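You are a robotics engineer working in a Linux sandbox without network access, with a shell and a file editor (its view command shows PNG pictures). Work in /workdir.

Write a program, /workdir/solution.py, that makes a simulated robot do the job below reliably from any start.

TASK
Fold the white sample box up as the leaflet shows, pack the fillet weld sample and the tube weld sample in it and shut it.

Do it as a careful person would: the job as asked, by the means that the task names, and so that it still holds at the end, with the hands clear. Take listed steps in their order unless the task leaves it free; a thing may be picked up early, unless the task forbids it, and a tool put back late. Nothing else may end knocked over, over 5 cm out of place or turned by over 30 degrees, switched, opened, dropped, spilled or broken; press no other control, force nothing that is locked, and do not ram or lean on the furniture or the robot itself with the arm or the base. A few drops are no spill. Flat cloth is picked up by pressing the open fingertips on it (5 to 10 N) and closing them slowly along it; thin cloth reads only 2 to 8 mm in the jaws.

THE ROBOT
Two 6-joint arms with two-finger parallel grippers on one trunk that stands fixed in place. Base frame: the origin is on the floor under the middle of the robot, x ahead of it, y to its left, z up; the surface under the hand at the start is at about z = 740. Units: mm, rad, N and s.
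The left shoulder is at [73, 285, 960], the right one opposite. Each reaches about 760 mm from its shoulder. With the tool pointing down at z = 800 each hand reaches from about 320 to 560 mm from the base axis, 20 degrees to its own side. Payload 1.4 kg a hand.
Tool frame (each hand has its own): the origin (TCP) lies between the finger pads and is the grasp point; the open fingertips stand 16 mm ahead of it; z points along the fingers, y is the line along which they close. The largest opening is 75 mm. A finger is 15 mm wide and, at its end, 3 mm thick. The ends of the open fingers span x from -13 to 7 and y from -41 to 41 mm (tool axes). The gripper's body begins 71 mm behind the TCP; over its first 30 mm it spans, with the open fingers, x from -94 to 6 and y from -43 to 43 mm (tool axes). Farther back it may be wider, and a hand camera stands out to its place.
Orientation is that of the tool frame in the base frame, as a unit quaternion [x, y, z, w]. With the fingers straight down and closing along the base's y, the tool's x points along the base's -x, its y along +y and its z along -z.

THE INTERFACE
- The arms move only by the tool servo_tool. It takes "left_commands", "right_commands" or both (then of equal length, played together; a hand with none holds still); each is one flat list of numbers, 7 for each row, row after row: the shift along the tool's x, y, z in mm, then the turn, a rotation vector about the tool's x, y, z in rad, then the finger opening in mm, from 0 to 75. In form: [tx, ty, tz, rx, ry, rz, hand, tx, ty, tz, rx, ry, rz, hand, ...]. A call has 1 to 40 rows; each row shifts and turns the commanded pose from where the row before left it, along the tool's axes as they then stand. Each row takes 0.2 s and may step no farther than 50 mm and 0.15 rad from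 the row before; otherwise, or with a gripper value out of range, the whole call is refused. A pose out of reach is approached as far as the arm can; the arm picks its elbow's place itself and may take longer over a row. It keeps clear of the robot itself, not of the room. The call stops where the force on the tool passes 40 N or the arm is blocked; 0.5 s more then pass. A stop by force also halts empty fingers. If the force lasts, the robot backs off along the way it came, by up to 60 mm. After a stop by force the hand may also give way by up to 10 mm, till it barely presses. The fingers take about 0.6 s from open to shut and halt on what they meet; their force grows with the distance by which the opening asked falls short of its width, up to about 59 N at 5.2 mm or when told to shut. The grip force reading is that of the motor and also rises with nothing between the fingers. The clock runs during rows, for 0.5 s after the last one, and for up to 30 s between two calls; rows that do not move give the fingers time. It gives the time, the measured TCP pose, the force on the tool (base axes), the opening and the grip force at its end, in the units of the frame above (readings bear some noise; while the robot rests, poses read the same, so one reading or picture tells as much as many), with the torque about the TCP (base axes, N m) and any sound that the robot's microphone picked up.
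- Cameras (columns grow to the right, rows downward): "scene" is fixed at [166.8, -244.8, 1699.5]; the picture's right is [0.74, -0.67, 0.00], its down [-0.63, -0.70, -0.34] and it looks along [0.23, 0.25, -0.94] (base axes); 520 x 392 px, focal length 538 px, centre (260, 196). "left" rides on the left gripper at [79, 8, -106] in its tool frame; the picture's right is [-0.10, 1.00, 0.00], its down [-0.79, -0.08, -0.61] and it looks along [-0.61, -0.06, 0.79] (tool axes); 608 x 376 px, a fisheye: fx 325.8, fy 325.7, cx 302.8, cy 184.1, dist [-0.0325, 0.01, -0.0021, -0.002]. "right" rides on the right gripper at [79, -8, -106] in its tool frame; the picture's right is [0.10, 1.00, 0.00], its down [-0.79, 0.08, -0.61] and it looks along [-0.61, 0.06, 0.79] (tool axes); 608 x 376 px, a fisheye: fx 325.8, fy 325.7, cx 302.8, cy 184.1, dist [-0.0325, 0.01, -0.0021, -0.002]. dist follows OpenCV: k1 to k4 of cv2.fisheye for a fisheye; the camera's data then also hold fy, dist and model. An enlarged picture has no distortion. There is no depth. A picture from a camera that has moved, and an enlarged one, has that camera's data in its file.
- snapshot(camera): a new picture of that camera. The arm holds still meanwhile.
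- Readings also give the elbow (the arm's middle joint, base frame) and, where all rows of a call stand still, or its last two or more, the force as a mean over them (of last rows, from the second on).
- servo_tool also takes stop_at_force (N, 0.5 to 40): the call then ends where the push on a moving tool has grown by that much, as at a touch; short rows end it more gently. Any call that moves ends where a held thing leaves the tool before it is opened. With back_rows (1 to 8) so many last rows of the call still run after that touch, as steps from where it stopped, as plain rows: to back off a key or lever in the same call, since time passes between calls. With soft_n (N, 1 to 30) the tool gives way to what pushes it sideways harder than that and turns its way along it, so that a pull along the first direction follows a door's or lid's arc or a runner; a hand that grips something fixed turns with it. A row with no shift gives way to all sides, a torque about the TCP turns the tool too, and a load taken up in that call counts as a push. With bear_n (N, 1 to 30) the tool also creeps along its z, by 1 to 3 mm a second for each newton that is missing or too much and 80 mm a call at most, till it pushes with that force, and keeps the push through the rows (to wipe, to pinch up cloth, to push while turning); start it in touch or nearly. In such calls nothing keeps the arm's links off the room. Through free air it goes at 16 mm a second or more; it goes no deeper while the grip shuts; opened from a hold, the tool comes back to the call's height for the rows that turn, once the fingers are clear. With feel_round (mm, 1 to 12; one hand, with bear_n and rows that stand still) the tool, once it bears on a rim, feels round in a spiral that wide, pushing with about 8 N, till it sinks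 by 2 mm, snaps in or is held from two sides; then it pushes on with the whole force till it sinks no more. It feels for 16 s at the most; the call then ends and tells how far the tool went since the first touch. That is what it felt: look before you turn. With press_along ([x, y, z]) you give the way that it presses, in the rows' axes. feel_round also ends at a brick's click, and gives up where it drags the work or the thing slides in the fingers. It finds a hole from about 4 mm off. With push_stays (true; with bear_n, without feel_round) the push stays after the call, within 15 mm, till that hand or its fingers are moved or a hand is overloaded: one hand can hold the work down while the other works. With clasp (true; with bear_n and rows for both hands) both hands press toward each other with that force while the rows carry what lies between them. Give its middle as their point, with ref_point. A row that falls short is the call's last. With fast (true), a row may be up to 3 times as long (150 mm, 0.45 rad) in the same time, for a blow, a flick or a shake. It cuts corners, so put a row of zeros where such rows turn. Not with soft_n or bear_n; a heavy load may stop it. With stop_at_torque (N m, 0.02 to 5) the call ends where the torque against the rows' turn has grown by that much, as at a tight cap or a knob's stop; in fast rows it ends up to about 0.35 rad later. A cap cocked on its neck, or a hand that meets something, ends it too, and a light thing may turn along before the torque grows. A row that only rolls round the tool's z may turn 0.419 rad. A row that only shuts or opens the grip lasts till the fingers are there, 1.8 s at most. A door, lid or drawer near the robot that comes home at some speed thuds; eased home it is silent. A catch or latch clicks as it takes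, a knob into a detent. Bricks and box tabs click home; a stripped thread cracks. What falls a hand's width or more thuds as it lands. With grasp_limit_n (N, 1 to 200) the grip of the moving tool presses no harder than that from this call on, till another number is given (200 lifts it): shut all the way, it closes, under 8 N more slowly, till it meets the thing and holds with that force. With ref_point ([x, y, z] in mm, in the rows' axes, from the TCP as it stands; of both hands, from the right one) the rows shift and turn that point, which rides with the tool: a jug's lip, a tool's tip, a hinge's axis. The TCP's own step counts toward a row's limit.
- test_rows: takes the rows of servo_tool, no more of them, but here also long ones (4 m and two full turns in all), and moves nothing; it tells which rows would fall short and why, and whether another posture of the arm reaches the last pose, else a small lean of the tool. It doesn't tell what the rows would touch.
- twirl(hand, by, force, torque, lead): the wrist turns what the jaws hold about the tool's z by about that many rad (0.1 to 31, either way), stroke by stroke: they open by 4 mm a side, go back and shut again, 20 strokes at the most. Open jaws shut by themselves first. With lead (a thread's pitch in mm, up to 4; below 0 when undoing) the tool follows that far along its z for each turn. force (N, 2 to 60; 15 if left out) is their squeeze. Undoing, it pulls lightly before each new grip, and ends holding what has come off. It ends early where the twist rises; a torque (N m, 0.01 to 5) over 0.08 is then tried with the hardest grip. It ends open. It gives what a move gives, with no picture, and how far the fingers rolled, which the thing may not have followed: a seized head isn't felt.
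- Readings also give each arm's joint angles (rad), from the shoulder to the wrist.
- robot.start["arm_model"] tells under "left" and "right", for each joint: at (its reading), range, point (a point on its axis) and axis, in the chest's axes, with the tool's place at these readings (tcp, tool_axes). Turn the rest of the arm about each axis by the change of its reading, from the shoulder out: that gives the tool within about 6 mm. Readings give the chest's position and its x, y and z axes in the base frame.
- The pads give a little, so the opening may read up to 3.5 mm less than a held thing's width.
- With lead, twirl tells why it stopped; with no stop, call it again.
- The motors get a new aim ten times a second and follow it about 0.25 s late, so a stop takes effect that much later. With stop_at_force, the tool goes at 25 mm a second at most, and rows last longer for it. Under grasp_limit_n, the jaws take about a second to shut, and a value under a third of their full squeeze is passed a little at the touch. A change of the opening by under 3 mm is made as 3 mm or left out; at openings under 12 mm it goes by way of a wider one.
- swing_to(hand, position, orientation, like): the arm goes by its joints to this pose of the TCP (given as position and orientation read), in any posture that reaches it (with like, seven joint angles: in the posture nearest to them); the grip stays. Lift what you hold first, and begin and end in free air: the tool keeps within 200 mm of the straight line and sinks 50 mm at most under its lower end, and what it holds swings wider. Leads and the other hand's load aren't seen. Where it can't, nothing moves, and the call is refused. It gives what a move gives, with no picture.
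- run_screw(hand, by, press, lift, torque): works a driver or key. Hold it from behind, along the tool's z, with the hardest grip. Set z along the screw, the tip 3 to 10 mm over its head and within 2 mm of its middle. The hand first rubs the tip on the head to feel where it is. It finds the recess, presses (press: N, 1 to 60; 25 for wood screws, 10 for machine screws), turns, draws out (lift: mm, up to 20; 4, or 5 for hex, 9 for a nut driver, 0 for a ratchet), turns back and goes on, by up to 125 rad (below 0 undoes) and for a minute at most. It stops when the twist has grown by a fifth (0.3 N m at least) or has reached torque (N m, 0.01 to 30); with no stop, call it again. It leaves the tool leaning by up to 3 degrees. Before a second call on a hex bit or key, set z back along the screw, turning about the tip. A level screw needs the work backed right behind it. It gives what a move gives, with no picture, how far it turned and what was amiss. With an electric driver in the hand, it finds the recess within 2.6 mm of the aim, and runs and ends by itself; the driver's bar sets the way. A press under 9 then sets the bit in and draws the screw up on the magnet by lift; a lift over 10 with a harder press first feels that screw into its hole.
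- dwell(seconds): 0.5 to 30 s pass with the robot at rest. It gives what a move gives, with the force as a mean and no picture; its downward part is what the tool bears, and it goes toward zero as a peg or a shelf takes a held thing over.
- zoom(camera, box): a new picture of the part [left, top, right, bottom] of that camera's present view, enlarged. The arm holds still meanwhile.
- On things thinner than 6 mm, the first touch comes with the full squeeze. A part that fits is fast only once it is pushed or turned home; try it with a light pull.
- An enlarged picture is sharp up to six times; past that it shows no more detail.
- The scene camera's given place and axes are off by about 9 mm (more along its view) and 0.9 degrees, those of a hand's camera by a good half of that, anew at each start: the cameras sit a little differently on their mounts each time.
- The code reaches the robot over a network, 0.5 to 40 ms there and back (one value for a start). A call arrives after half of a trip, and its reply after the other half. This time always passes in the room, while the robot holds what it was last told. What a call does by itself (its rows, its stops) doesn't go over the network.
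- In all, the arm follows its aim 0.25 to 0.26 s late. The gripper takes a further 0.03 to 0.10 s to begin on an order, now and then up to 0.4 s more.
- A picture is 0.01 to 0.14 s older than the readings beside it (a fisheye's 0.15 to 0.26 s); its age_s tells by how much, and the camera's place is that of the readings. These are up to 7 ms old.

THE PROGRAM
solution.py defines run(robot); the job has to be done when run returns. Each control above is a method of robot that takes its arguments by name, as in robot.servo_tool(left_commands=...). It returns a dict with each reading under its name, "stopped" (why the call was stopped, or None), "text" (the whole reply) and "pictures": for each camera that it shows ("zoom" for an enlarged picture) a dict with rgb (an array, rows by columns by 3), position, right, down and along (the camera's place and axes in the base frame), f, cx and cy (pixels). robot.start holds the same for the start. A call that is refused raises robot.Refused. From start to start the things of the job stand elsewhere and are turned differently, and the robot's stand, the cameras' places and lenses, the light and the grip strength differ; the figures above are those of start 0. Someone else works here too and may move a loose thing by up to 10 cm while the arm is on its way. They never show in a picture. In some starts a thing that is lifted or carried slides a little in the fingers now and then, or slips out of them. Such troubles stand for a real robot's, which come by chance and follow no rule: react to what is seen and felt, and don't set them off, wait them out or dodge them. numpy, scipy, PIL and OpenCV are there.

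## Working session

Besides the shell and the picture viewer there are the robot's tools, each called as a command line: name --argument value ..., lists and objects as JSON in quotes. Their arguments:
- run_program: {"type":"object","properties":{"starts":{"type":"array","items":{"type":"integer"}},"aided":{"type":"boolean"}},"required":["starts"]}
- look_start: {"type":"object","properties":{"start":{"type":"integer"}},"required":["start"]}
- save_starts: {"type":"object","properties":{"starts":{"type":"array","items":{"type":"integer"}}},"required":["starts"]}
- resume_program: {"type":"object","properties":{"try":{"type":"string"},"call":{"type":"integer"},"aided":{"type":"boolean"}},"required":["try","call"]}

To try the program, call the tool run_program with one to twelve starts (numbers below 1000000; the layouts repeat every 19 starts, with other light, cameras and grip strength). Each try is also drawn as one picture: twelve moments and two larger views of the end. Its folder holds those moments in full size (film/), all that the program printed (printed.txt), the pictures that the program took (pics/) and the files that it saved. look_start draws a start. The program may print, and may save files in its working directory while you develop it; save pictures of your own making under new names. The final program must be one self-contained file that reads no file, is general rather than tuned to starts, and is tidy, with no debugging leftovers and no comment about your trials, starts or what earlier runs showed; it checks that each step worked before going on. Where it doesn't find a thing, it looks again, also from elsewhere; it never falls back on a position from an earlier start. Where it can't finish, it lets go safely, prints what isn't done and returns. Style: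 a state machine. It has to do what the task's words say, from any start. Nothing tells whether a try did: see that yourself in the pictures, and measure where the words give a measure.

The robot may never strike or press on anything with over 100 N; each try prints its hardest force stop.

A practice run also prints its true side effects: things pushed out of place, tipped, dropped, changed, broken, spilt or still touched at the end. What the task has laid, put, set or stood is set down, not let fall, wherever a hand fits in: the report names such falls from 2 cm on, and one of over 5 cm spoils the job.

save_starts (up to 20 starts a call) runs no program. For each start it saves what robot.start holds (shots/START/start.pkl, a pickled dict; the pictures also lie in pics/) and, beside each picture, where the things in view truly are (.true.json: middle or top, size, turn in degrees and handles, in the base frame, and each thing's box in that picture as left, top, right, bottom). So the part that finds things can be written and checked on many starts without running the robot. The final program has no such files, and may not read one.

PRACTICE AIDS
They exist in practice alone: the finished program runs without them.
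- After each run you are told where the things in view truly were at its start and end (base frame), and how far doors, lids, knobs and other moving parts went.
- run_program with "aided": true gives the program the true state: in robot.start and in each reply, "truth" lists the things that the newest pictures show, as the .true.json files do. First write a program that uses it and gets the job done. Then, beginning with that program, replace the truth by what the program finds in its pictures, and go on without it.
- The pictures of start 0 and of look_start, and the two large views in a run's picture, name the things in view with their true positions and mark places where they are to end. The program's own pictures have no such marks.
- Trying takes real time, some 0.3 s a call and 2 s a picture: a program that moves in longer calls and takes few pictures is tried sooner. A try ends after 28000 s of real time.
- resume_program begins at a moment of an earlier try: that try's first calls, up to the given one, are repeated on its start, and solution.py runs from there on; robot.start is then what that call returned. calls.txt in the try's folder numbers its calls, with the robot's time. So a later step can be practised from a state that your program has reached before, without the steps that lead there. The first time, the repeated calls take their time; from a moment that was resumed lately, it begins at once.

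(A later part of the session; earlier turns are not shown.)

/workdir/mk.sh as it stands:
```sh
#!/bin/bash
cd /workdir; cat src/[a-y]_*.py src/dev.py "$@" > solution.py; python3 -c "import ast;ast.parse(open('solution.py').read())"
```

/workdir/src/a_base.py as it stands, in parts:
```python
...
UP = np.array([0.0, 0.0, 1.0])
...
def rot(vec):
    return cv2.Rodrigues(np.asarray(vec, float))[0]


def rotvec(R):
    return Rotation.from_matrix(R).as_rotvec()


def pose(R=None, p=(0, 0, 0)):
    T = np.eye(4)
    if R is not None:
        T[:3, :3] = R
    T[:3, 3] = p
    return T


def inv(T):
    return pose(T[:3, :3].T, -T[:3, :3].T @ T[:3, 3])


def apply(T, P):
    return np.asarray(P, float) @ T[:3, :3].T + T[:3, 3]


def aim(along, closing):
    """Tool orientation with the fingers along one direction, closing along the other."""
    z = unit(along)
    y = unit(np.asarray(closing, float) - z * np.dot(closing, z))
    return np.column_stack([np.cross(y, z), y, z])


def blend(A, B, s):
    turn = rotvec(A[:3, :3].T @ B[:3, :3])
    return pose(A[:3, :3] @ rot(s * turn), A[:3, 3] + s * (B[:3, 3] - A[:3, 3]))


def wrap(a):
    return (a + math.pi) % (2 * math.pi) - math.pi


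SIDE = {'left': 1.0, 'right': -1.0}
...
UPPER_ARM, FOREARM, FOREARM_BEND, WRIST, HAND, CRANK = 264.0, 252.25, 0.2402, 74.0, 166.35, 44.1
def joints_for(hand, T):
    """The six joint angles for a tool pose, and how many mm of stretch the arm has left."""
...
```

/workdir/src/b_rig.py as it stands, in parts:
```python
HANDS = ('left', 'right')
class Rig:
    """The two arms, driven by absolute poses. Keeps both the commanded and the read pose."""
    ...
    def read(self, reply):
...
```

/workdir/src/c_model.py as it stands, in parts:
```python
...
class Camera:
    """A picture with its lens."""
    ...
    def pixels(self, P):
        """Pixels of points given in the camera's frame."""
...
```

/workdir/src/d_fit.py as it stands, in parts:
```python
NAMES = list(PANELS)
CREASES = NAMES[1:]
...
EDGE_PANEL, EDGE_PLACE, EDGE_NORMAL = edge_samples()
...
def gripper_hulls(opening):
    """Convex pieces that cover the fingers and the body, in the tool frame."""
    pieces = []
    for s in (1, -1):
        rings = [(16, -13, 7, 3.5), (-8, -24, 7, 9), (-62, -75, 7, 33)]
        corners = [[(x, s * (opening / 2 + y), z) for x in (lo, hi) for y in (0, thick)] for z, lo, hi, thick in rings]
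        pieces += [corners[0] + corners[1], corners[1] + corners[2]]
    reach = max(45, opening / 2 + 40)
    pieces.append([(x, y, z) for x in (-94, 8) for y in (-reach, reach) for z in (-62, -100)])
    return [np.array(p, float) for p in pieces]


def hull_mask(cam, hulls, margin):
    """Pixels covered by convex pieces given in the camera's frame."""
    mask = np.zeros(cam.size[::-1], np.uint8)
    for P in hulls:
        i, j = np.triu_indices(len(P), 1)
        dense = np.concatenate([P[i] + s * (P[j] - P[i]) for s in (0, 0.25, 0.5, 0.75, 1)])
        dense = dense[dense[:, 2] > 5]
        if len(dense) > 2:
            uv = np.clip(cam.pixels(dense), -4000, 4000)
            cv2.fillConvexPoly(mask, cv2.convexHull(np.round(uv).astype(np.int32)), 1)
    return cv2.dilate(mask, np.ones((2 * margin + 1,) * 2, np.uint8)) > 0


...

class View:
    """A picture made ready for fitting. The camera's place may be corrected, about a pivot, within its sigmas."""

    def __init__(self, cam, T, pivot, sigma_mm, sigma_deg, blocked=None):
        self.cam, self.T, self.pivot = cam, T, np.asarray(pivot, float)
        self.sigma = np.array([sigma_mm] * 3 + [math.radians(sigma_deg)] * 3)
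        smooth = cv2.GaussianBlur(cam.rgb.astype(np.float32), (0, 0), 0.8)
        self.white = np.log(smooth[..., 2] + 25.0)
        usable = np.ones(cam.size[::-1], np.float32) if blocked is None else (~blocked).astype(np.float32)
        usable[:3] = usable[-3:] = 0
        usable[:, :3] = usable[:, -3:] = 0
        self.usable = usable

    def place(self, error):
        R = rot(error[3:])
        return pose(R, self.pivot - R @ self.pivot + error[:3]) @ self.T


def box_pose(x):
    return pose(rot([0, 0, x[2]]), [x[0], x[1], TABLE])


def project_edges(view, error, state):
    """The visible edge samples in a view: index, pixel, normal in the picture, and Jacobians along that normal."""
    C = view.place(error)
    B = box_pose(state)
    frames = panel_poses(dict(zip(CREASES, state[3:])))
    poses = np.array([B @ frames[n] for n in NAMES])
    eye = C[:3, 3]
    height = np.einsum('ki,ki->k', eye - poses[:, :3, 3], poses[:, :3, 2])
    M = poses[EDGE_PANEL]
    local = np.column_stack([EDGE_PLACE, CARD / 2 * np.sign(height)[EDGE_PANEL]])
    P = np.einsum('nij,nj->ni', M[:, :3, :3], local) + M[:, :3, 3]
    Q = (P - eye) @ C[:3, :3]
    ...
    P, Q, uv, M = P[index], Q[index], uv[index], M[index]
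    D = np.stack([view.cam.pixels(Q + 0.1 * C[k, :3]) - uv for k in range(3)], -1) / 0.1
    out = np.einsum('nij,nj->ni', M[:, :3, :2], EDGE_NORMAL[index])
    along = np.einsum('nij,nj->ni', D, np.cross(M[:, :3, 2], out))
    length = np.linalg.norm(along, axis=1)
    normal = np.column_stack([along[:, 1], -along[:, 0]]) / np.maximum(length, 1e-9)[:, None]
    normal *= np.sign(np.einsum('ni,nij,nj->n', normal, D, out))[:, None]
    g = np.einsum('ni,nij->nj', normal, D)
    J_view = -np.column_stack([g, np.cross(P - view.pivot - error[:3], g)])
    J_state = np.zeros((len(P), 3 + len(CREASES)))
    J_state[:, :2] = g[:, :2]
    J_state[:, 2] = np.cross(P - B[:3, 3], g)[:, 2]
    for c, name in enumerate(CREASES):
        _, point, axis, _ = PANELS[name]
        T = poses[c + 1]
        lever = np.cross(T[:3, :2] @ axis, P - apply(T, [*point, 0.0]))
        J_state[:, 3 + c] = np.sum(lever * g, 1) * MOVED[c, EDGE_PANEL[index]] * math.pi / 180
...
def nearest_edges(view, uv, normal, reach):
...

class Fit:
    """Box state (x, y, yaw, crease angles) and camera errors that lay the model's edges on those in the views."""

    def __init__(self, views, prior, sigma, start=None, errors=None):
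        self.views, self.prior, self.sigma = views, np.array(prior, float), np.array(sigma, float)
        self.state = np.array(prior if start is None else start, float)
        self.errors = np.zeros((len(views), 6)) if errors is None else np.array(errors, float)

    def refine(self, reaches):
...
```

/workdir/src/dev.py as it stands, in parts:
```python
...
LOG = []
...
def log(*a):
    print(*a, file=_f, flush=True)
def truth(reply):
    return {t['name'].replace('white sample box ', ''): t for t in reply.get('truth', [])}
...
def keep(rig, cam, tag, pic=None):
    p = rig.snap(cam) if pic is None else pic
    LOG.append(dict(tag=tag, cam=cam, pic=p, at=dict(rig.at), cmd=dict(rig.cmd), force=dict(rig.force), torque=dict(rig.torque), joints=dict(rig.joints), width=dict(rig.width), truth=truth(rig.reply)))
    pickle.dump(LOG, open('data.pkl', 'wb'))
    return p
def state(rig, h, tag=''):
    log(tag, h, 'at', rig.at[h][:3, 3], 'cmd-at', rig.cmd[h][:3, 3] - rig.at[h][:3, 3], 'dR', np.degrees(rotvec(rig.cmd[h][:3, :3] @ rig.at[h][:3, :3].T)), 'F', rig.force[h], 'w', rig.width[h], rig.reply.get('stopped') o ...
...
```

View /workdir/tmp/a.png

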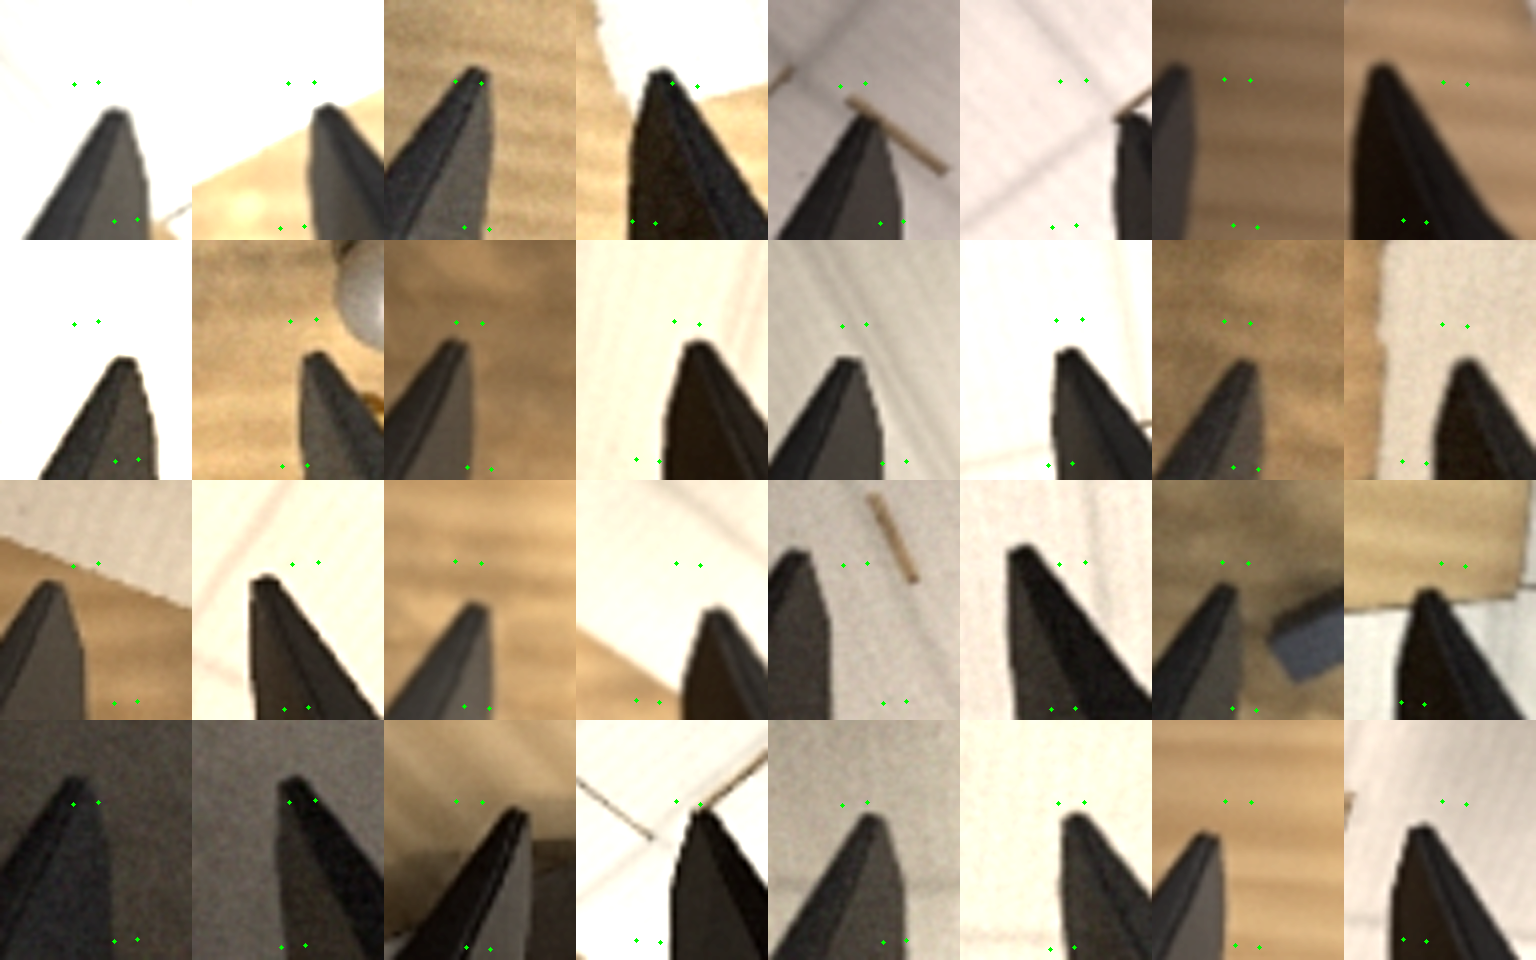

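```bash
cd /workdir; cat >> src/a_base.py <<'E'


def joint_axes(hand, q):
    """Points on the six joint axes and their directions, in the base frame."""
    s = SIDE[hand]
    out = np.array([math.cos(q[0]), -s * math.sin(q[0]), 0.0])
    across = np.cross(UP, out)

    def leaning(angle):
        return out * math.sin(angle) + UP * math.cos(angle)

    root = np.array([60.0, 300.0 * s, 960.0])
    shoulder = root + 20.0 * out
    elbow = shoulder + UPPER_ARM * leaning(q[1])
    wrist = elbow + FOREARM * leaning(q[1] + q[2] - FOREARM_BEND)
    link = leaning(q[1] + q[2] + q[3])
    knuckle = wrist + WRIST * link
    tool = link * math.sin(q[4]) - s * across * math.cos(q[4])
    return (np.array([root, shoulder, elbow, wrist, knuckle, knuckle]),
            np.array([UP, across, across, across, np.cross(across, link), tool]))
E
cat > t5.py <<'E'
exec(open('/workdir/viz.py').read())
F=pickle.load(open('tmp/fit1.pkl','rb'))
st=np.r_[273,33.6,math.radians(0.95),np.zeros(14)];sg=np.r_[.01,.01,1e-5,np.full(14,.01)]
np.set_printoptions(precision=2)
for hand in ('left','right'):
  rows=[]
  for d,T,s in F:
    h=d['cam']
    if s<.5 or h!=hand: continue
    c=Camera(d['pic']);A=d['at'][h]
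    m=hull_mask(c,[apply(inv(c.T)@A,p) for p in gripper_hulls(d['width'][h])],12)
    v=View(c,c.T,A[:3,3],20,6,m);f=Fit([v],st,sg).refine([40,30,20,14,10,6,4,3,3])
    P,Ax=joint_axes(h,d['joints'][h]);p=A[:3,3]
    J=np.vstack([np.cross(Ax,p-P).T,Ax.T])
    com=[(P[1]+P[2])/2,(P[2]+P[3])/2,P[4],apply(A,[-44,0,-100])];mass=[1.4,1.0,.6,.8];first=[1,2,3,5]
    tau=np.array([sum(np.cross(cm-P[j],[0,0,-9.81e-3*ms])@Ax[j] for cm,ms,fi in zip(com,mass,first) if fi>=j) for j in range(6)])
    R=A[:3,:3];cp=c.T[:3,3]
    Jm=np.block([[R,np.cross(R.T,p-cp).T],[np.zeros((3,3)),R]])
    Jb=np.block([[np.eye(3),np.cross(np.eye(3),p-P[0]).T],[np.zeros((3,3)),np.eye(3)]])
    rows.append((J,Jm,Jb,tau,f.errors[0],f.covariance[-6:,-6:]))
  for name,cols in (('q+mount',lambda J,Jm,Jb,t:np.c_[J*.03,Jm*([3]*3+[.006]*3)]),('+sag',lambda J,Jm,Jb,t:np.c_[J*.03,Jm*([3]*3+[.006]*3),J*t*[0,.003,.003,.01,.01,.01]]),('+sag+base',lambda J,Jm,Jb,t:np.c_[J*.03,Jm*([3]*3+[.006]*3),J*t*[0,.003,.003,.01,.01,.01],Jb*([3]*3+[.01]*3)])):
    H=0;b=0
    for J,Jm,Jb,t,e,C in rows:
        X=cols(J,Jm,Jb,t);W=np.linalg.inv(C+J@J.T*.002**2);H=H+X.T@W@X;b=b+X.T@W@e
    x=np.linalg.solve(H+np.eye(len(b)),b)
    res=np.array([e-cols(J,Jm,Jb,t)@x for J,Jm,Jb,t,e,C in rows]);res[:,3:]*=57.3
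    print(hand,name,np.degrees(x[:6]*.03),x[6:],'\n   rms',np.sqrt((res**2).mean(0)))
    if name=='+sag':
      for r,(J,Jm,Jb,t,e,C) in zip(res,rows): print('     ',r,np.degrees(np.linalg.solve(J,r*([1]*3+[1/57.3]*3))),t)
E
python3 t5.py
```

```text
left q+mount [-1.07 -2.35  4.34 -5.78  0.98  0.39] [ 0.32 -0.89 -0.56  1.01 -1.6   0.29] 
   rms [1.89 2.81 2.03 0.36 0.49 0.21]
left +sag [-1.38 -5.44  3.33 -4.67  0.86  0.08] [ 0.12 -0.42  1.46  1.16 -1.83  0.15  0.    1.64  0.77  3.67 -2.36  0.01] 
   rms [1.29 1.59 1.37 0.19 0.62 0.18]
      [-2.02 -0.83  0.26 -0.19 -0.39  0.07] [-0.35 -0.59  0.75 -0.58 -0.15 -0.42] [ 0.    8.49  4.62  0.01 -0.    0.  ]
      [-1.71 -1.8  -0.37 -0.01 -0.5  -0.05] [-0.51 -0.24  0.44 -0.55 -0.37 -0.46] [ 0.    8.91  4.09  0.02  0.   -0.  ]
      [-1.05 -0.12 -0.43  0.03  0.28 -0.24] [-0.07  0.15 -0.08  0.16  0.16  0.17] [ 0.    8.64  3.92 -0.02 -0.   -0.  ]
      [-0.37 -0.76 -0.64  0.19  0.05  0.32] [-0.12  0.33 -0.35  0.21 -0.08 -0.44] [ 0.    8.72  3.94 -0.02  0.    0.  ]
      [-1.99  3.97  2.2  -0.45 -1.13 -0.09] [ 0.17 -2.37  3.66 -2.49 -0.26  0.26] [ 0.   10.64  4.44  0.01  0.   -0.  ]
      [ 1.54  0.11  0.59 -0.03 -1.16  0.19] [-0.16 -0.42  0.83 -1.28 -0.79 -0.1 ] [0.   9.01 4.39 0.49 0.13 0.  ]
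      [-0.46 -1.21 -2.17  0.09  0.24  0.14] [-0.11  0.56 -0.24 -0.15  0.19 -0.21] [ 0.    8.25  3.2  -0.45 -0.15 -0.  ]
      [-0.03  0.64  2.42  0.15 -0.11 -0.02] [ 0.01 -0.45 -0.12  0.52 -0.17  0.07] [ 0.    5.7   4.04  0.36  0.05 -0.  ]
      [-0.46 -0.7  -0.55  0.11 -0.5   0.24] [-0.28 -0.14  0.33 -0.45 -0.44 -0.51] [0.   8.84 4.06 0.02 0.   0.  ]
left +sag+base [-0.12 -1.62  0.74 -4.15  1.36  1.23] [ 0.19 -0.72  0.1   1.1  -1.41  0.34  0.    0.56  0.63  1.19 -0.43 -0.   -4.38  0.25 -0.56  0.54 -1.13 -0.02] 
   rms [0.79 0.67 0.46 0.12 0.34 0.18]
right q+mount [ 0.4  -0.73  2.17 -2.95 -0.29  0.83] [ 0.05 -0.39  1.35 -0.17 -1.36  0.16] 
   rms [1.49 1.67 1.43 0.28 0.49 0.13]
right +sag [ 0.5  -2.15  1.37 -2.55 -0.3   0.92] [-0.06 -0.56  2.07 -0.05 -1.54  0.23  0.    0.72  0.78  2.31 -0.95  0.  ] 
   rms [1.19 0.96 1.19 0.26 0.57 0.14]
      [-1.61 -0.09 -0.1   0.14 -0.24 -0.02] [ 0.19 -0.63  1.07 -0.7   0.1   0.21] [ 0.   10.3   4.71  0.01  0.    0.  ]
      [-0.4   0.36  0.12  0.05 -0.24  0.01] [ 0.13 -0.19  0.29 -0.28  0.17  0.12] [ 0.   10.55  4.45  0.02  0.   -0.  ]
      [ 0.04  0.2  -0.49  0.03  0.22  0.25] [-0.04  0.25 -0.29  0.17 -0.18 -0.29] [ 0.   10.2   4.26 -0.03  0.   -0.  ]
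      [-0.82 -0.79 -0.52 -0.14 -0.1  -0.14] [ 0.08 -0.12  0.38 -0.19  0.16  0.23] [ 0.   10.44  4.34 -0.02  0.    0.  ]
      [-2.62 -2.53  1.68  0.39 -1.43  0.23] [ 0.22 -3.99  7.17 -4.51  0.66 -0.03] [ 0.   11.99  4.69  0.01 -0.    0.  ]
      [ 1.53 -0.42  1.14  0.41 -0.74  0.1 ] [-0.08 -0.63  1.03 -1.28  0.2  -0.26] [ 0.   10.5   4.68  0.43 -0.15 -0.  ]
      [-0.18  0.72 -2.38  0.02 -0.07 -0.04] [ 0.09  0.28  0.04 -0.42  0.01  0.14] [ 0.    9.8   3.71 -0.38  0.17  0.  ]
      [ 0.21 -0.63  1.58  0.48  0.3   0.11] [-0.38 -0.15 -0.09  0.26 -0.56 -0.5 ] [ 0.    7.47  3.69 -0.01  0.   -0.  ]
      [ 0.25 -0.23 -0.17  0.01 -0.25 -0.1 ] [ 0.02 -0.17  0.31 -0.31  0.2   0.12] [ 0.   10.5   4.41  0.01  0.   -0.  ]
right +sag+base [-0.3   0.2   0.01 -2.07 -0.79  0.11] [-0.06 -0.33  1.02 -0.08 -1.05  0.09  0.    0.32 -0.09  0.76 -0.13 -0.   -2.98 -0.32 -0.48 -0.25 -1.26 -0.06] 
   rms [0.79 0.49 0.52 0.14 0.43 0.13]
```

```bash
cd /workdir
python3 - <<'E'
s=open('/workdir/src/d_fit.py').read()
a=s.index('class View:');b=s.index('def box_pose')
s=s[:a]+'''class View:
    """A picture made ready for fitting; read is the tool's pose by the readings, for a hand's camera."""

    def __init__(self, name, cam, read=None):
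        self.name, self.cam, self.read = name, cam, read
        smooth = cv2.GaussianBlur(cam.rgb.astype(np.float32), (0, 0), 0.8)
        self.white = np.log(smooth[..., 2] + 25.0)
        self.usable = np.zeros(cam.size[::-1], np.float32)
        self.usable[3:-3, 3:-3] = 1


'''+s[b:]
s=s.replace('def project_edges(view, error, state):','def project_edges(view, C, state):').replace('    C = view.place(error)\n','').replace('np.cross(P - view.pivot - error[:3], g)','np.cross(P - eye, g)')
s=s[:s.index('class Fit:')].rstrip()+'\n'
open('/workdir/src/d_fit.py','w').write(s)
E
cat > src/e_world.py <<'E'


# The filter's state: the box, its creases, the scene camera's error and, for each arm, its errors.
BOX, ANGLES, SCENE = slice(0, 3), slice(3, 17), slice(17, 23)
ARM = {'left': 23, 'right': 51}
OFFSET, SAG, FOOT, MOUNT, PLAY = 0, 6, 10, 16, 22
ARM_SIGMA = np.array([0.02, 0.02, 0.02, 0.04, 0.03, 0.03] + [0.002, 0.002, 0.015, 0.01] + [4.0] * 3 + [0.012] * 3
                     + [3.5] * 3 + [0.006] * 3 + [0.0035, 0.003, 0.003, 0.009, 0.006, 0.006])
SCENE_SIGMA = np.array([8.0, 8.0, 12.0, 0.012, 0.012, 0.012])
TIP_CORNER = np.array([4.5, 38.8, 16.0])
SETTLE = (14, 10, 7, 5, 4, 3, 3)


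def skew(v):
    return np.array([[0, -v[2], v[1]], [v[2], 0, -v[0]], [-v[1], v[0], 0]])


def turned_about(point, vec):
    R = rot(vec)
    return pose(R, point - R @ point)


def arm_truth(hand, read, x, play=1.0):
    """The true tool pose for a read one, and how a point riding on the tool moves with the arm's errors."""
    e = x[ARM[hand]:ARM[hand] + len(ARM_SIGMA)]
    points, axes = joint_axes(hand, joints_for(hand, read)[0])
    masses = (((points[1] + points[2]) / 2, 1.4, 1), ((points[2] + points[3]) / 2, 1.0, 2), (points[4], 0.6, 3),
              (apply(read, [-CRANK, 0, -100]), 0.8, 5))
    load = np.array([sum(-9.81e-3 * m * np.cross(c - points[j], UP) @ axes[j] for c, m, last in masses if last >= j)
                     for j in range(1, 5)])
    slip = e[OFFSET:SAG] + play * e[PLAY:]
    slip[1:5] += e[SAG:FOOT] * load
    T = pose(p=e[FOOT:FOOT + 3]) @ turned_about(points[0], e[FOOT + 3:MOUNT])
    for point, axis, angle in zip(points, axes, slip):
        T = T @ turned_about(point, axis * angle)

    def jacobian(at):
        J = np.zeros((6, len(ARM_SIGMA)))
        J[:, OFFSET:SAG] = np.vstack([np.cross(axes, at - points).T, axes.T])
        J[:, SAG:FOOT] = J[:, 1:5] * load
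        J[:, FOOT:MOUNT] = np.eye(6)
        J[:3, FOOT + 3:MOUNT] = -skew(at - points[0])
        J[:, PLAY:] = J[:, OFFSET:SAG] * play
        return J

    return T @ read, jacobian


class Belief:
    """A mean and a covariance, with how well they explained the last pictures."""

    def __init__(self, x, P):
        self.x, self.P = x.copy(), P.copy()
        self.seen, self.matched = np.zeros(len(NAMES)), np.zeros(len(NAMES))
        self.share = self.score = 0.0

    def loosen(self, index, sigma, value=None):
        """Adds doubt to one entry; with a value, starts it afresh."""
        if value is not None:
            self.x[index] = value
            self.P[index, :] = self.P[:, index] = 0
        self.P[index, index] += sigma ** 2

    def panel_share(self, name):
        k = NAMES.index(name)
        return self.matched[k] / max(self.seen[k], 1.0)


class World:
    """What is known of the box and of the robot's own errors, kept up from pictures."""

    def __init__(self, rig):
        self.rig = rig
        sigma = np.concatenate([[200.0, 200.0, 1.0], np.full(14, 0.3), SCENE_SIGMA, ARM_SIGMA, ARM_SIGMA])
        self.belief = Belief(np.zeros(len(sigma)), np.diag(sigma ** 2))
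        self.mount = {h: pose(aim([-0.6075, -0.0636 * SIDE[h], 0.7917], [-0.7874, -0.0824 * SIDE[h], -0.6108]),
                              [79.4, 8.0 * SIDE[h], -106.4]) for h in HANDS}
        self.last_look = {h: rig.at[h].copy() for h in HANDS}

    @property
    def box(self):
        return box_pose(self.belief.x)

    @property
    def angles(self):
        return dict(zip(CREASES, self.belief.x[ANGLES]))

    def expect(self, crease, value, sigma):
        self.belief.loosen(3 + CREASES.index(crease), sigma, value)

    def nudged(self, mm, degrees):
        """The box may have moved by about this much."""
        for index, sigma in enumerate((mm, mm, math.radians(degrees))):
            self.belief.loosen(index, sigma)

    def kept_play(self, hand, read):
        step = inv(self.last_look[hand]) @ read
        return 0.8 * math.exp(-np.linalg.norm(step[:3, 3]) / 150 - np.linalg.norm(rotvec(step[:3, :3])) / 0.6)

    def tool(self, hand, read=None):
        read = self.rig.at[hand] if read is None else read
        return arm_truth(hand, read, self.belief.x, self.kept_play(hand, read))[0]

    def reading_for(self, hand, T):
        """The pose that the readings show when the tool truly stands at T."""
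        read = T
        for _ in range(3):
            read = read @ inv(self.tool(hand, read)) @ T
        return read

    def camera(self, view, x):
        """The true place of a view's camera, and its twist by the state."""
        J = np.zeros((6, len(x)))
        if view.read is None:
            J[:, SCENE] = np.eye(6)
            e, T = x[SCENE], view.cam.T
            return pose(rot(e[3:]) @ T[:3, :3], T[:3, 3] + e[:3]), J
        first = ARM[view.name]
        tool, jacobian = arm_truth(view.name, view.read, x)
        C = tool @ self.true_mount(view.name, x)
        J[:, first:first + len(ARM_SIGMA)] = jacobian(C[:3, 3])
        J[:3, first + MOUNT:first + MOUNT + 3] = J[3:, first + MOUNT + 3:first + PLAY] = tool[:3, :3]
        return C, J

    def true_mount(self, hand, x):
        e, M = x[ARM[hand] + MOUNT:ARM[hand] + PLAY], self.mount[hand]
        return pose(rot(e[3:]) @ M[:3, :3], M[:3, 3] + e[:3])

    def view(self, name, picture):
        """Prepares a picture: notes the hand's pose and blanks out what the robot hides."""
        cam, b = Camera(picture), self.belief
        view = View(name, cam, None if name == 'scene' else cam.T @ inv(self.mount[name]))
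        if view.read is not None:
            kept = self.kept_play(name, view.read)
            part = slice(ARM[name] + PLAY, ARM[name] + len(ARM_SIGMA))
            b.x[part] *= kept
            b.P[part, :] *= kept
            b.P[:, part] *= kept
            b.P[part, part] += (1 - kept ** 2) * np.diag(ARM_SIGMA[PLAY:] ** 2)
            self.last_look[name] = view.read
        back = inv(self.camera(view, b.x)[0])
        for h in HANDS:
            if h == name:
                hulls = [apply(inv(self.true_mount(h, b.x)), p) for p in gripper_hulls(self.rig.width[h])]
            else:
                hulls = [apply(back, p) for p in arm_hulls(h, self.tool(h), self.rig.width[h])]
            view.usable[hull_mask(cam, hulls, 4)] = 0
        return view

    def fit(self, views, prior, start=None, reaches=SETTLE):
        """The belief after laying the model's edges on those in the views."""
        x = (prior.x if start is None else start).copy()
        root = np.linalg.cholesky(prior.P + 1e-12 * np.eye(len(x)))
        information = np.eye(len(x))
        for reach in reaches:
            rows = []
            for view in views:
                C, twist = self.camera(view, x)
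                index, uv, normal, J_view, J_state, density = project_edges(view, C, x[:17])
                if len(index):
                    shift, strength = nearest_edges(view, uv, normal, reach)
                    J = J_view @ twist
                    J[:, :17] += J_state
                    rows.append((J @ root, shift, strength * density))
            if not rows:
                break
            J, shift, weight = (np.concatenate(part) for part in zip(*rows))
            pull = np.linalg.solve(root, prior.x - x)
            step = np.zeros(len(x))
            for width in (0.6 * reach, 0.4 * reach, 0.25 * reach):
                w = weight / (1 + ((shift - J @ step) / width) ** 2) ** 2 / (2.0 + 0.3 * reach * reach)
                information = np.eye(len(x)) + (J.T * w) @ J
                step = np.linalg.solve(information, pull + J.T @ (w * shift))
            x += root @ step
        result = Belief(x, root @ np.linalg.solve(information, root.T))
        result.P = (result.P + result.P.T) / 2
        for view in views:
            index, uv, normal, _, _, density = project_edges(view, self.camera(view, x)[0], x[:17])
            if len(index):
                shift, strength = nearest_edges(view, uv, normal, 3)
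                hit = density * strength * np.exp(-0.5 * (shift / 1.2) ** 2)
                result.seen += np.bincount(EDGE_PANEL[index], density, len(NAMES))
                result.matched += np.bincount(EDGE_PANEL[index], hit, len(NAMES))
        result.share = result.matched.sum() / max(result.seen.sum(), 1.0)
        surprise = np.sum(np.linalg.solve(root, x - prior.x) ** 2)
        result.score = result.matched.sum() - 0.3 * result.seen.sum() - 0.5 * surprise
        return result

    def see_fingertips(self, hand, picture):
        """Finds how the hand's camera sits from where the open fingertips show; True if both did."""
        cam, b = Camera(picture), self.belief
        corners = np.array([TIP_CORNER * [1, s, 1] + [0, s * (self.rig.width[hand] - 75) / 2, 0] for s in (1, -1)])

        def shown(x):
            return cam.pixels(apply(inv(self.true_mount(hand, x)), corners))

        found = [fingertip(cam.rgb, uv) for uv in shown(b.x)]
        if any(tip is None for tip in found):
            return False
        J = np.zeros((4, len(b.x)))
        for k in range(ARM[hand] + MOUNT, ARM[hand] + PLAY):
            step = 1e-3 * np.eye(len(b.x))[k]
            J[:, k] = (shown(b.x + step) - shown(b.x)).ravel() / 1e-3
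        miss = (np.array(found) - shown(b.x)).ravel()
        S = J @ b.P @ J.T + 0.6 ** 2 * np.eye(4)
        if miss @ np.linalg.solve(S, miss) > 25:
            return False
        gain = b.P @ J.T @ np.linalg.inv(S)
        b.x += gain @ miss
        b.P -= gain @ S @ gain.T
        return True


def fingertip(rgb, near, reach=30):
    """The point of the dark finger that rises into the window round near, or None."""
    left, top = int(near[0]) - reach, int(near[1]) - reach
    zoom = 4
    grey = cv2.resize(rgb[top:top + 2 * reach + 20, left:left + 2 * reach, 0].astype(np.float32), None,
                      fx=zoom, fy=zoom, interpolation=cv2.INTER_CUBIC)
    dark, light = np.percentile(grey[-20 * zoom:], 15), np.median(grey[:reach * zoom])
    if light < 1.6 * dark + 15:
        return None
    count, labels, stats, _ = cv2.connectedComponentsWithStats((grey < (dark + light) / 2).astype(np.uint8))
    rising = [k for k in range(1, count) if stats[k, 1] + stats[k, 3] == len(grey) and stats[k, 1] > 2 * zoom]
    if not rising:
        return None
    k = max(rising, key=lambda k: stats[k, 4])
    row = stats[k, 1]
    widths = [np.sum(labels[min(row + d * zoom, len(grey) - 1)] == k) / zoom for d in (2, 12)]
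    if not (3 < widths[0] < 12 and 9 < widths[1] < 24):
        return None
    column = np.flatnonzero(labels[row + zoom] == k).mean()
    return np.array([left + (column + 0.5) / zoom - 0.5, top + row / zoom - 0.5])
E
python3 - <<'E'
s=open('/workdir/src/d_fit.py').read()
s=s.replace('''def hull_mask(''','''def arm_hulls(hand, tool, opening):
    """Convex pieces that cover a whole arm, in the base frame."""
    cube = np.array([(x, y, z) for x in (-1, 1) for y in (-1, 1) for z in (-1, 1)], float)
    lens = np.array([85.0, 8.0 * SIDE[hand], -112.0])
    pieces = gripper_hulls(opening) + [cube * (40, 40, 50) + (-CRANK, 0, -140), cube * 18 + lens,
                                       np.vstack([cube * 7 + lens, cube * 7 + (-10, 0, -125)])]
    points = joint_axes(hand, joints_for(hand, tool)[0])[0]
    links = [np.vstack([points[i] + cube * r, points[i + 1] + cube * r]) for i, r in ((0, 50), (1, 42), (2, 38), (3, 45))]
    return [apply(tool, p) for p in pieces] + links


def hull_mask(''')
s=s.replace("reach = max(45, opening / 2 + 40)","reach = max(45, opening / 2 + 36)").replace("for x in (-94, 8) for y in (-reach, reach) for z in (-62, -100)","for x in (-94, 7) for y in (-reach, reach) for z in (-64, -100)")
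open('/workdir/src/d_fit.py','w').write(s)
E
cat > t6.py <<'E'
exec(open('/workdir/viz.py').read())
class R: pass
np.set_printoptions(precision=4)
for h in HANDS:
    Ms=[];res=[]
    for i in range(19):
        s=pickle.load(open(f'shots/{i}/start.pkl','rb'));r=R();r.start=s;rig=Rig(r);w=World(rig)
        c=Camera(s['pictures'][h]);Ms.append(inv(rig.at[h])@c.T)
        if w.see_fingertips(h,s['pictures'][h]): res.append(w.belief.x[ARM[h]+MOUNT:ARM[h]+MOUNT+3])
    print(np.mean(Ms,0)[:3],'\n',w.mount[h][:3],len(res),np.mean(res,0),np.std(res,0))
E
python3 t6.py
```

```text
[[  -0.0971   -0.7868   -0.6096   79.3506]
 [   0.9953   -0.0766   -0.0597    7.7021]
 [   0.0003   -0.6125    0.7905 -106.3205]] 
 [[  -0.1041   -0.7874   -0.6075   79.4   ]
 [   0.9946   -0.0824   -0.0636    8.    ]
 [   0.       -0.6109    0.7917 -106.4   ]] 15 [-2.2731 -0.0806  1.4125] [4.6824 2.9986 3.5272]
[[   0.0972   -0.787    -0.6093   79.4332]
 [   0.9953    0.0767    0.0598   -7.8397]
 [  -0.0004   -0.6122    0.7907 -106.3096]] 
 [[   0.1041   -0.7874   -0.6075   79.4   ]
 [   0.9946    0.0824    0.0636   -8.    ]
 [  -0.       -0.6109    0.7917 -106.4   ]] 14 [-2.469   0.6329  1.0712] [1.9824 2.7322 4.2473]
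```

```bash
cd /workdir; sed -i 's/aim(\[-0.6075, -0.0636 \* SIDE\[h\], 0.7917\], \[-0.7874, -0.0824 \* SIDE\[h\], -0.6108\])/aim([-0.6095, -0.0598 * SIDE[h], 0.7906], [-0.787, -0.0767 * SIDE[h], -0.6124])/; s/\[79.4, 8.0 \* SIDE\[h\], -106.4\]/[79.4, 7.8 * SIDE[h], -106.3]/; s/TIP_CORNER = np.array(\[4.5/TIP_CORNER = np.array([6.0/' src/e_world.py
python3 - <<'E'
exec(open('/workdir/viz.py').read())
np.set_printoptions(precision=2)
D=pickle.load(open('/workdir/runs/004_start16/data.pkl','rb'))
last={}
for d in D:
    if d['tag']=='pose':
        h=d['cam'];qc=joints_for(h,d['cmd'][h])[0]
        P,Ax=joint_axes(h,d['joints'][h]);p=d['at'][h][:3,3]
        J=np.vstack([np.cross(Ax,p-P).T/1000,Ax.T]);tau=J.T@np.r_[d['force'][h],d['torque'][h]]
        print(h[0],np.degrees(qc-last.get(h,qc)).round(),np.degrees(qc-d['joints'][h]),tau);last[h]=qc
E
```

```text
l [0. 0. 0. 0. 0. 0.] [-0.21  0.68 -0.93  0.57  0.22  0.07] [ 0.26  0.63  1.56  1.03 -0.17  0.07]
l [  0.   8.  12. -19.   0.   0.] [-0.21  0.64  0.09  0.16  0.22 -0.22] [-0.15 -0.19 -0.09  0.07  0.06 -0.02]
l [-4. -2.  4. -2.  0. 36.] [-0.22 -0.77  0.21 -0.1  -0.01  0.35] [-0.18 -0.21 -0.9  -0.67  0.1  -0.05]
l [  9.   0.  -1.   0.   0. -81.] [ 0.21 -0.86  0.35 -0.2  -0.01 -0.58] [ 0.13  0.29 -0.15 -0.27 -0.04  0.02]
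l [-18.  16. -28.  13.   0.  72.] [-0.23  0.75 -0.71  0.28 -0.01  0.58] [-0.59  0.59  1.27  0.96  0.21  0.07]
l [  6. -17.  31. -33.  16.   3.] [ 0.14 -0.79  0.23 -0.21  0.17  0.14] [-0.01  0.21 -0.51 -0.47  0.06 -0.04]
l [ 15. -11.  17.  13. -16.  17.] [ 0.38 -1.07  0.64  0.52 -0.18  0.61] [ 0.07 -0.18 -0.87 -0.67 -0.07 -0.03]
l [ -9.  16. -17.  18. -18. -11.] [-0.2   0.76 -0.54  0.37 -0.61 -0.5 ] [-0.07  0.35  1.    0.62 -0.15  0.08]
l [-26. -29.  27. -31.  23. -24.] [-0.16 -0.86  0.39 -0.02  0.05 -0.51] [-0.22 -0.12 -1.09 -0.8   0.15 -0.11]
l [ 26.  26. -34.  21.  -5. -13.] [ 0.07  0.92 -0.94  0.51 -0.18 -0.51] [ 0.23  0.24  0.9   0.65 -0.11 -0.  ]
r [0. 0. 0. 0. 0. 0.] [ 0.38  0.91 -0.87  0.4   0.22  0.26] [ 0.23  0.5   1.4   1.19 -0.09 -0.08]
r [  0.   5.  14. -19.   0.   0.] [ 0.15  0.69  0.35 -0.32  0.22  0.08] [ 0.13 -0.17 -0.26 -0.15 -0.06  0.02]
r [-3. -4.  7. -3.  0. 37.] [-0.19 -1.1   0.45 -0.24  0.22  0.5 ] [-0.3  -0.42 -1.   -0.7   0.07  0.07]
r [  8.   2.  -4.   2.   0. -82.] [ 0.3  -0.7   0.23 -0.13 -0.01 -0.37] [-0.59 -0.16 -1.03 -0.93  0.21 -0.09]
r [-16.  18. -34.  16.   0.  74.] [-0.31  1.06 -1.22  0.72 -0.01  0.49] [ 0.19  0.69  1.37  1.31 -0.   -0.2 ]
r [  6. -21.  40. -36.  18.   3.] [ 0.29 -0.89  0.22 -0.28  0.61  0.17] [ 0.08  0.39 -0.3  -0.43 -0.06  0.06]
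r [ 14. -10.  18.  10. -18.  17.] [ 0.09 -0.83  0.59 -0.12 -0.41  0.49] [-0.53 -0.43 -1.2  -0.83  0.2   0.1 ]
r [ -8.  15. -17.  18. -20. -11.] [-0.33  0.87 -0.69  0.59 -0.6  -0.59] [ 0.92  0.29  1.29  1.   -0.18 -0.11]
r [-25. -23.  31. -23.  20.  28.] [-0.5  -0.63  0.3  -0.27  0.27  0.34] [ 0.27  0.14 -0.49 -0.47 -0.14  0.06]
r [ 24.  23. -40.  17.   0. -66.] [ 0.26  0.92 -1.02  0.65  0.1  -0.6 ] [-0.36  0.18  0.72  0.61  0.16 -0.  ]
```

```bash
cd /workdir; cat > src/b_rig.py <<'E'


HANDS = ('left', 'right')
# How far each joint comes to rest behind its command, going down and going up.
LAG_LOW = np.radians([-0.22, -0.75, -0.75, -0.15, -0.25, -0.45])
LAG_HIGH = np.radians([0.22, 0.75, 0.30, 0.45, 0.25, 0.45])
LAG_GAIN = 4.0


def turned_about(point, vec):
    R = rot(vec)
    return pose(R, point - R @ point)


def jogged(hand, T, dq):
    """The tool's pose after the joints have turned by dq from where they stand for T."""
    M = np.eye(4)
    for point, axis, angle in zip(*joint_axes(hand, joints_for(hand, T)[0]), dq * joint_signs(hand)):
        M = M @ turned_about(point, axis * angle)
    return M @ T


def joint_signs(hand):
    return np.array([-SIDE[hand], 1, 1, 1, SIDE[hand], -SIDE[hand]])


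class Rig:
    """The two arms, driven by absolute poses in terms of their readings, with the joints' friction led."""

    def __init__(self, robot):
        self.robot = robot
        self.at, self.force, self.torque, self.width, self.squeeze, self.joints = {}, {}, {}, {}, {}, {}
        self.read(robot.start)
        self.goal = {h: self.at[h].copy() for h in HANDS}
        self.cmd = {h: self.at[h].copy() for h in HANDS}
        self.lead = {h: np.zeros(6) for h in HANDS}
        self.trim = {h: np.zeros(6) for h in HANDS}
        self.opening = {h: float(self.width[h]) for h in HANDS}

    def read(self, reply):
        self.reply = reply
        for h in HANDS:
            if h + '_position' in reply:
                self.at[h] = pose(Rotation.from_quat(reply[h + '_orientation']).as_matrix(), reply[h + '_position'])
                self.force[h] = np.array(reply[h + '_force'], float)
                self.torque[h] = np.array(reply[h + '_torque'], float)
                self.width[h] = reply[h + '_width']
                self.squeeze[h] = reply[h + '_gripper_force']
                self.joints[h] = np.delete(reply[h + '_joint angles'], 2)

    def row(self, hand, T, opening):
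        change = wrap(joints_for(hand, T)[0] - joints_for(hand, self.goal[hand])[0])
        self.lead[hand] = np.clip(self.lead[hand] + LAG_GAIN * change, LAG_LOW, LAG_HIGH)
        self.trim[hand] = self.trim[hand] * math.exp(-np.abs(change).max() / 0.5)
        command = jogged(hand, T, self.lead[hand] + self.trim[hand])
        step = inv(self.cmd[hand]) @ command
        shift, turn = step[:3, 3], rotvec(step[:3, :3])
        shift = shift * min(1.0, 49.5 / max(np.linalg.norm(shift), 1e-9))
        turn = turn * min(1.0, 0.149 / max(np.linalg.norm(turn), 1e-9))
        self.cmd[hand] = self.cmd[hand] @ pose(rot(turn), shift)
        self.goal[hand], self.opening[hand] = T.copy(), opening
        return [float(v) for v in (*shift, *turn, min(75.0, max(0.0, opening)))]

    def play(self, tracks, **options):
        """Plays rows given as {hand: [(pose, opening), ...]}; returns why it stopped, or None."""
        count = max(len(t) for t in tracks.values())
        for first in range(0, count, 40):
            span = range(first, min(first + 40, count))
            commands = {h + '_commands': [v for i in span for v in self.row(h, *track[min(i, len(track) - 1)])]
                        for h, track in tracks.items()}
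            self.read(self.robot.servo_tool(**commands, **options))
            if self.reply['stopped']:
                for h in tracks:
                    self.goal[h], self.cmd[h] = self.at[h].copy(), self.at[h].copy()
                    self.lead[h], self.trim[h] = np.zeros(6), np.zeros(6)
                return self.reply['stopped']
        return None

    def track(self, hand, goals, step=30.0, turn=0.11, opening=None):
        """Rows from the last goal through these, each a pose or (pose, opening)."""
        rows, last, width = [], self.goal[hand], self.opening[hand]
        for goal in goals:
            T, width = goal if isinstance(goal, tuple) else (goal, width if opening is None else opening)
            shift = np.linalg.norm(T[:3, 3] - last[:3, 3])
            angle = np.linalg.norm(rotvec(last[:3, :3].T @ T[:3, :3]))
            n = max(1, math.ceil(shift / step), math.ceil(angle / turn))
            rows += [(blend(last, T, (i + 1) / n), width) for i in range(n)]
            last = T
        return rows

    def move(self, hand, *goals, step=30.0, turn=0.11, opening=None, rest=1, **options):
        rows = self.track(hand, goals, step, turn, opening)
        return self.play({hand: rows + rows[-1:] * rest}, **options)

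    def miss(self, hand):
        return self.goal[hand][:3, 3] - self.at[hand][:3, 3]

    def settle(self, hand, within=1.0, tries=3):
        """In free air, takes out what friction has left between the goal and the readings."""
        for _ in range(tries):
            if np.linalg.norm(self.miss(hand)) < within:
                break
            error = wrap(joints_for(hand, self.goal[hand])[0] - joints_for(hand, self.at[hand])[0])
            lead = np.clip(self.lead[hand] + LAG_GAIN * error, LAG_LOW, LAG_HIGH)
            self.trim[hand] = self.trim[hand] + 0.8 * error * (np.abs(lead - self.lead[hand]) < np.abs(error))
            self.lead[hand] = lead
            self.move(hand, self.goal[hand])

    def snap(self, camera):
        self.reply = self.robot.snapshot(camera=camera)
        return self.reply['pictures'][camera]

    def zoom(self, camera, box):
        self.reply = self.robot.zoom(camera=camera, box=[int(v) for v in box])
        return self.reply['pictures']['zoom']
E
python3 - <<'E'
s=open('/workdir/src/e_world.py').read()
a=s.index('def turned_about');b=s.index('def arm_truth');open('/workdir/src/e_world.py','w').write(s[:a]+s[b:])
exec(open('/workdir/viz.py').read())
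np.set_printoptions(precision=3)
for h in HANDS:
    T=pose(aim([.2,.3,-1],[.3,1,0]),[350,20,800]);dq=np.array([.1,.2,-.1,.15,.12,.3])
    print(joints_for(h,jogged(h,T,dq))[0]-joints_for(h,T)[0])
E
cat >> src/dev.py <<'E'
TN={'side+':'right side','side-':'left side','back ear+':'right back ear','back ear-':'left back ear','front ear+':'right front ear','front ear-':'left front ear','front':'front wall','top':'wall top','inner':'inner wall','back':'back wall','lid':'lid','wing+':'right lid wing','wing-':'left lid wing','flap':'lid flap'}
def angles(reply):
    th = truth(reply)
    b = th.get('white sample box', {})
    return ' '.join('%s=%.0f' % (k, th[v]['now']) for k, v in TN.items() if v in th and abs(th[v]['now']) > 0.5) + ' box=%s %s tilt %s' % (b.get('centre'), b.get('yaw'), b.get('tilt'))
def seed(w, reply, sig=1.0):
    th = truth(reply); b = th['white sample box']
    for i, (v, s) in enumerate(zip((b['centre'][0], b['centre'][1], math.radians(b['yaw'])), (sig, sig, 0.01 * sig))): w.belief.loosen(i, s, v)
    for k, v in TN.items():
        if v in th: w.expect(k, th[v]['now'], 1.0)
def look(w, h, reaches=(30, 20) + SETTLE, tag=''):
    p = keep(w.rig, h, tag)
    v = w.view(h, p); before = w.tool(h)[:3, 3] if h != 'scene' else 0
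    r = w.fit([v], w.belief, reaches=reaches)
    if r.share > 0.45: w.belief = r
    LOG[-1]['x'] = w.belief.x.copy(); LOG[-1]['P'] = w.belief.P.copy()
    log('  look', h, tag, 'share %.2f seen %d' % (r.share, r.seen.sum()), 'moved', (w.tool(h)[:3, 3] - before) if h != 'scene' else '')
    return p
def tipstate(w, h, tag='', tip=(0, 0, 16)):
    rig = w.rig
    log(tag, h, 'tip', apply(inv(w.box) @ w.tool(h), tip), 'miss', rig.miss(h) @ w.box[:3, :3], 'dq', np.degrees(joints_for(h, rig.cmd[h])[0] - joints_for(h, rig.at[h])[0]).round(2).tolist(), 'F', rig.force[h] @ w.box[:3, :3], rig.reply.get('stopped') or '', '|', angles(rig.reply))
def at_box(w, h, tip, R, point=(0, 0, 16)):
    T = pose(R, np.asarray(tip, float) - R @ np.asarray(point, float))
    return w.reading_for(h, w.box @ T)
def lean(toward, deg, cam_dir):
    """fingers pointing down, leaning so that the tip leads toward a direction (deg); camera on the cam_dir side (azimuths in degrees, box frame)"""
    a, c = math.radians(toward), math.radians(cam_dir)
    R = aim([0, 0, -1], [math.sin(c), -math.cos(c), 0])
    return rot(np.array([math.sin(a), -math.cos(a), 0]) * math.radians(deg)) @ R
E
cat > exp2.py <<'E'


def run(robot):
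    rig = Rig(robot); w = World(rig); seed(w, robot.start)
    park = {'left': pose(aim([0,0,-1],[0,1,0]), [300, 400, 950]), 'right': pose(aim([0,0,-1],[0,1,0]), [300, -400, 950])}
    rig.play({h: rig.track(h, [park[h]]) for h in HANDS})
    keep(rig, 'scene', 'scene')
    for h in HANDS:
        s = SIDE[h]
        for i, (p, cd) in enumerate([((40, 0, 130), 180 - 40 * s), ((60, 60 * s, 50), 180), ((130, 0, 40), 180)]):
            rig.move(h, at_box(w, h, p, lean(0, 0, cd)), rest=3, opening=75 if i == 0 else 0); tipstate(w, h, 'pose')
            pic = look(w, h, (40, 30, 20) + SETTLE)
            if i == 0: log('tips', w.see_fingertips(h, pic), w.belief.x[ARM[h] + MOUNT:ARM[h] + MOUNT + 3])
        R = lean(0, 0, 180)
        rig.move(h, at_box(w, h, (50, 0, 15), R)); rig.settle(h); tipstate(w, h, 'settled')
        look(w, h)
        for z in (8, 4, 0, -4, -8, -16, -24):
            rig.move(h, at_box(w, h, (50, 0, z), R), step=5, rest=2); tipstate(w, h, 'down %d' % z)
            if z in (0, -24): look(w, h); tipstate(w, h, 'seen')
        rig.move(h, at_box(w, h, (50, 0, 30), R)); tipstate(w, h, 'up')
        rig.move(h, at_box(w, h, (50, 0, 150), R), park[h])
E
./mk.sh exp2.py
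```

```text
[ 0.1   0.2  -0.1   0.15 -0.12  0.3 ]
[ 0.1   0.2  -0.1   0.15 -0.12  0.3 ]
```

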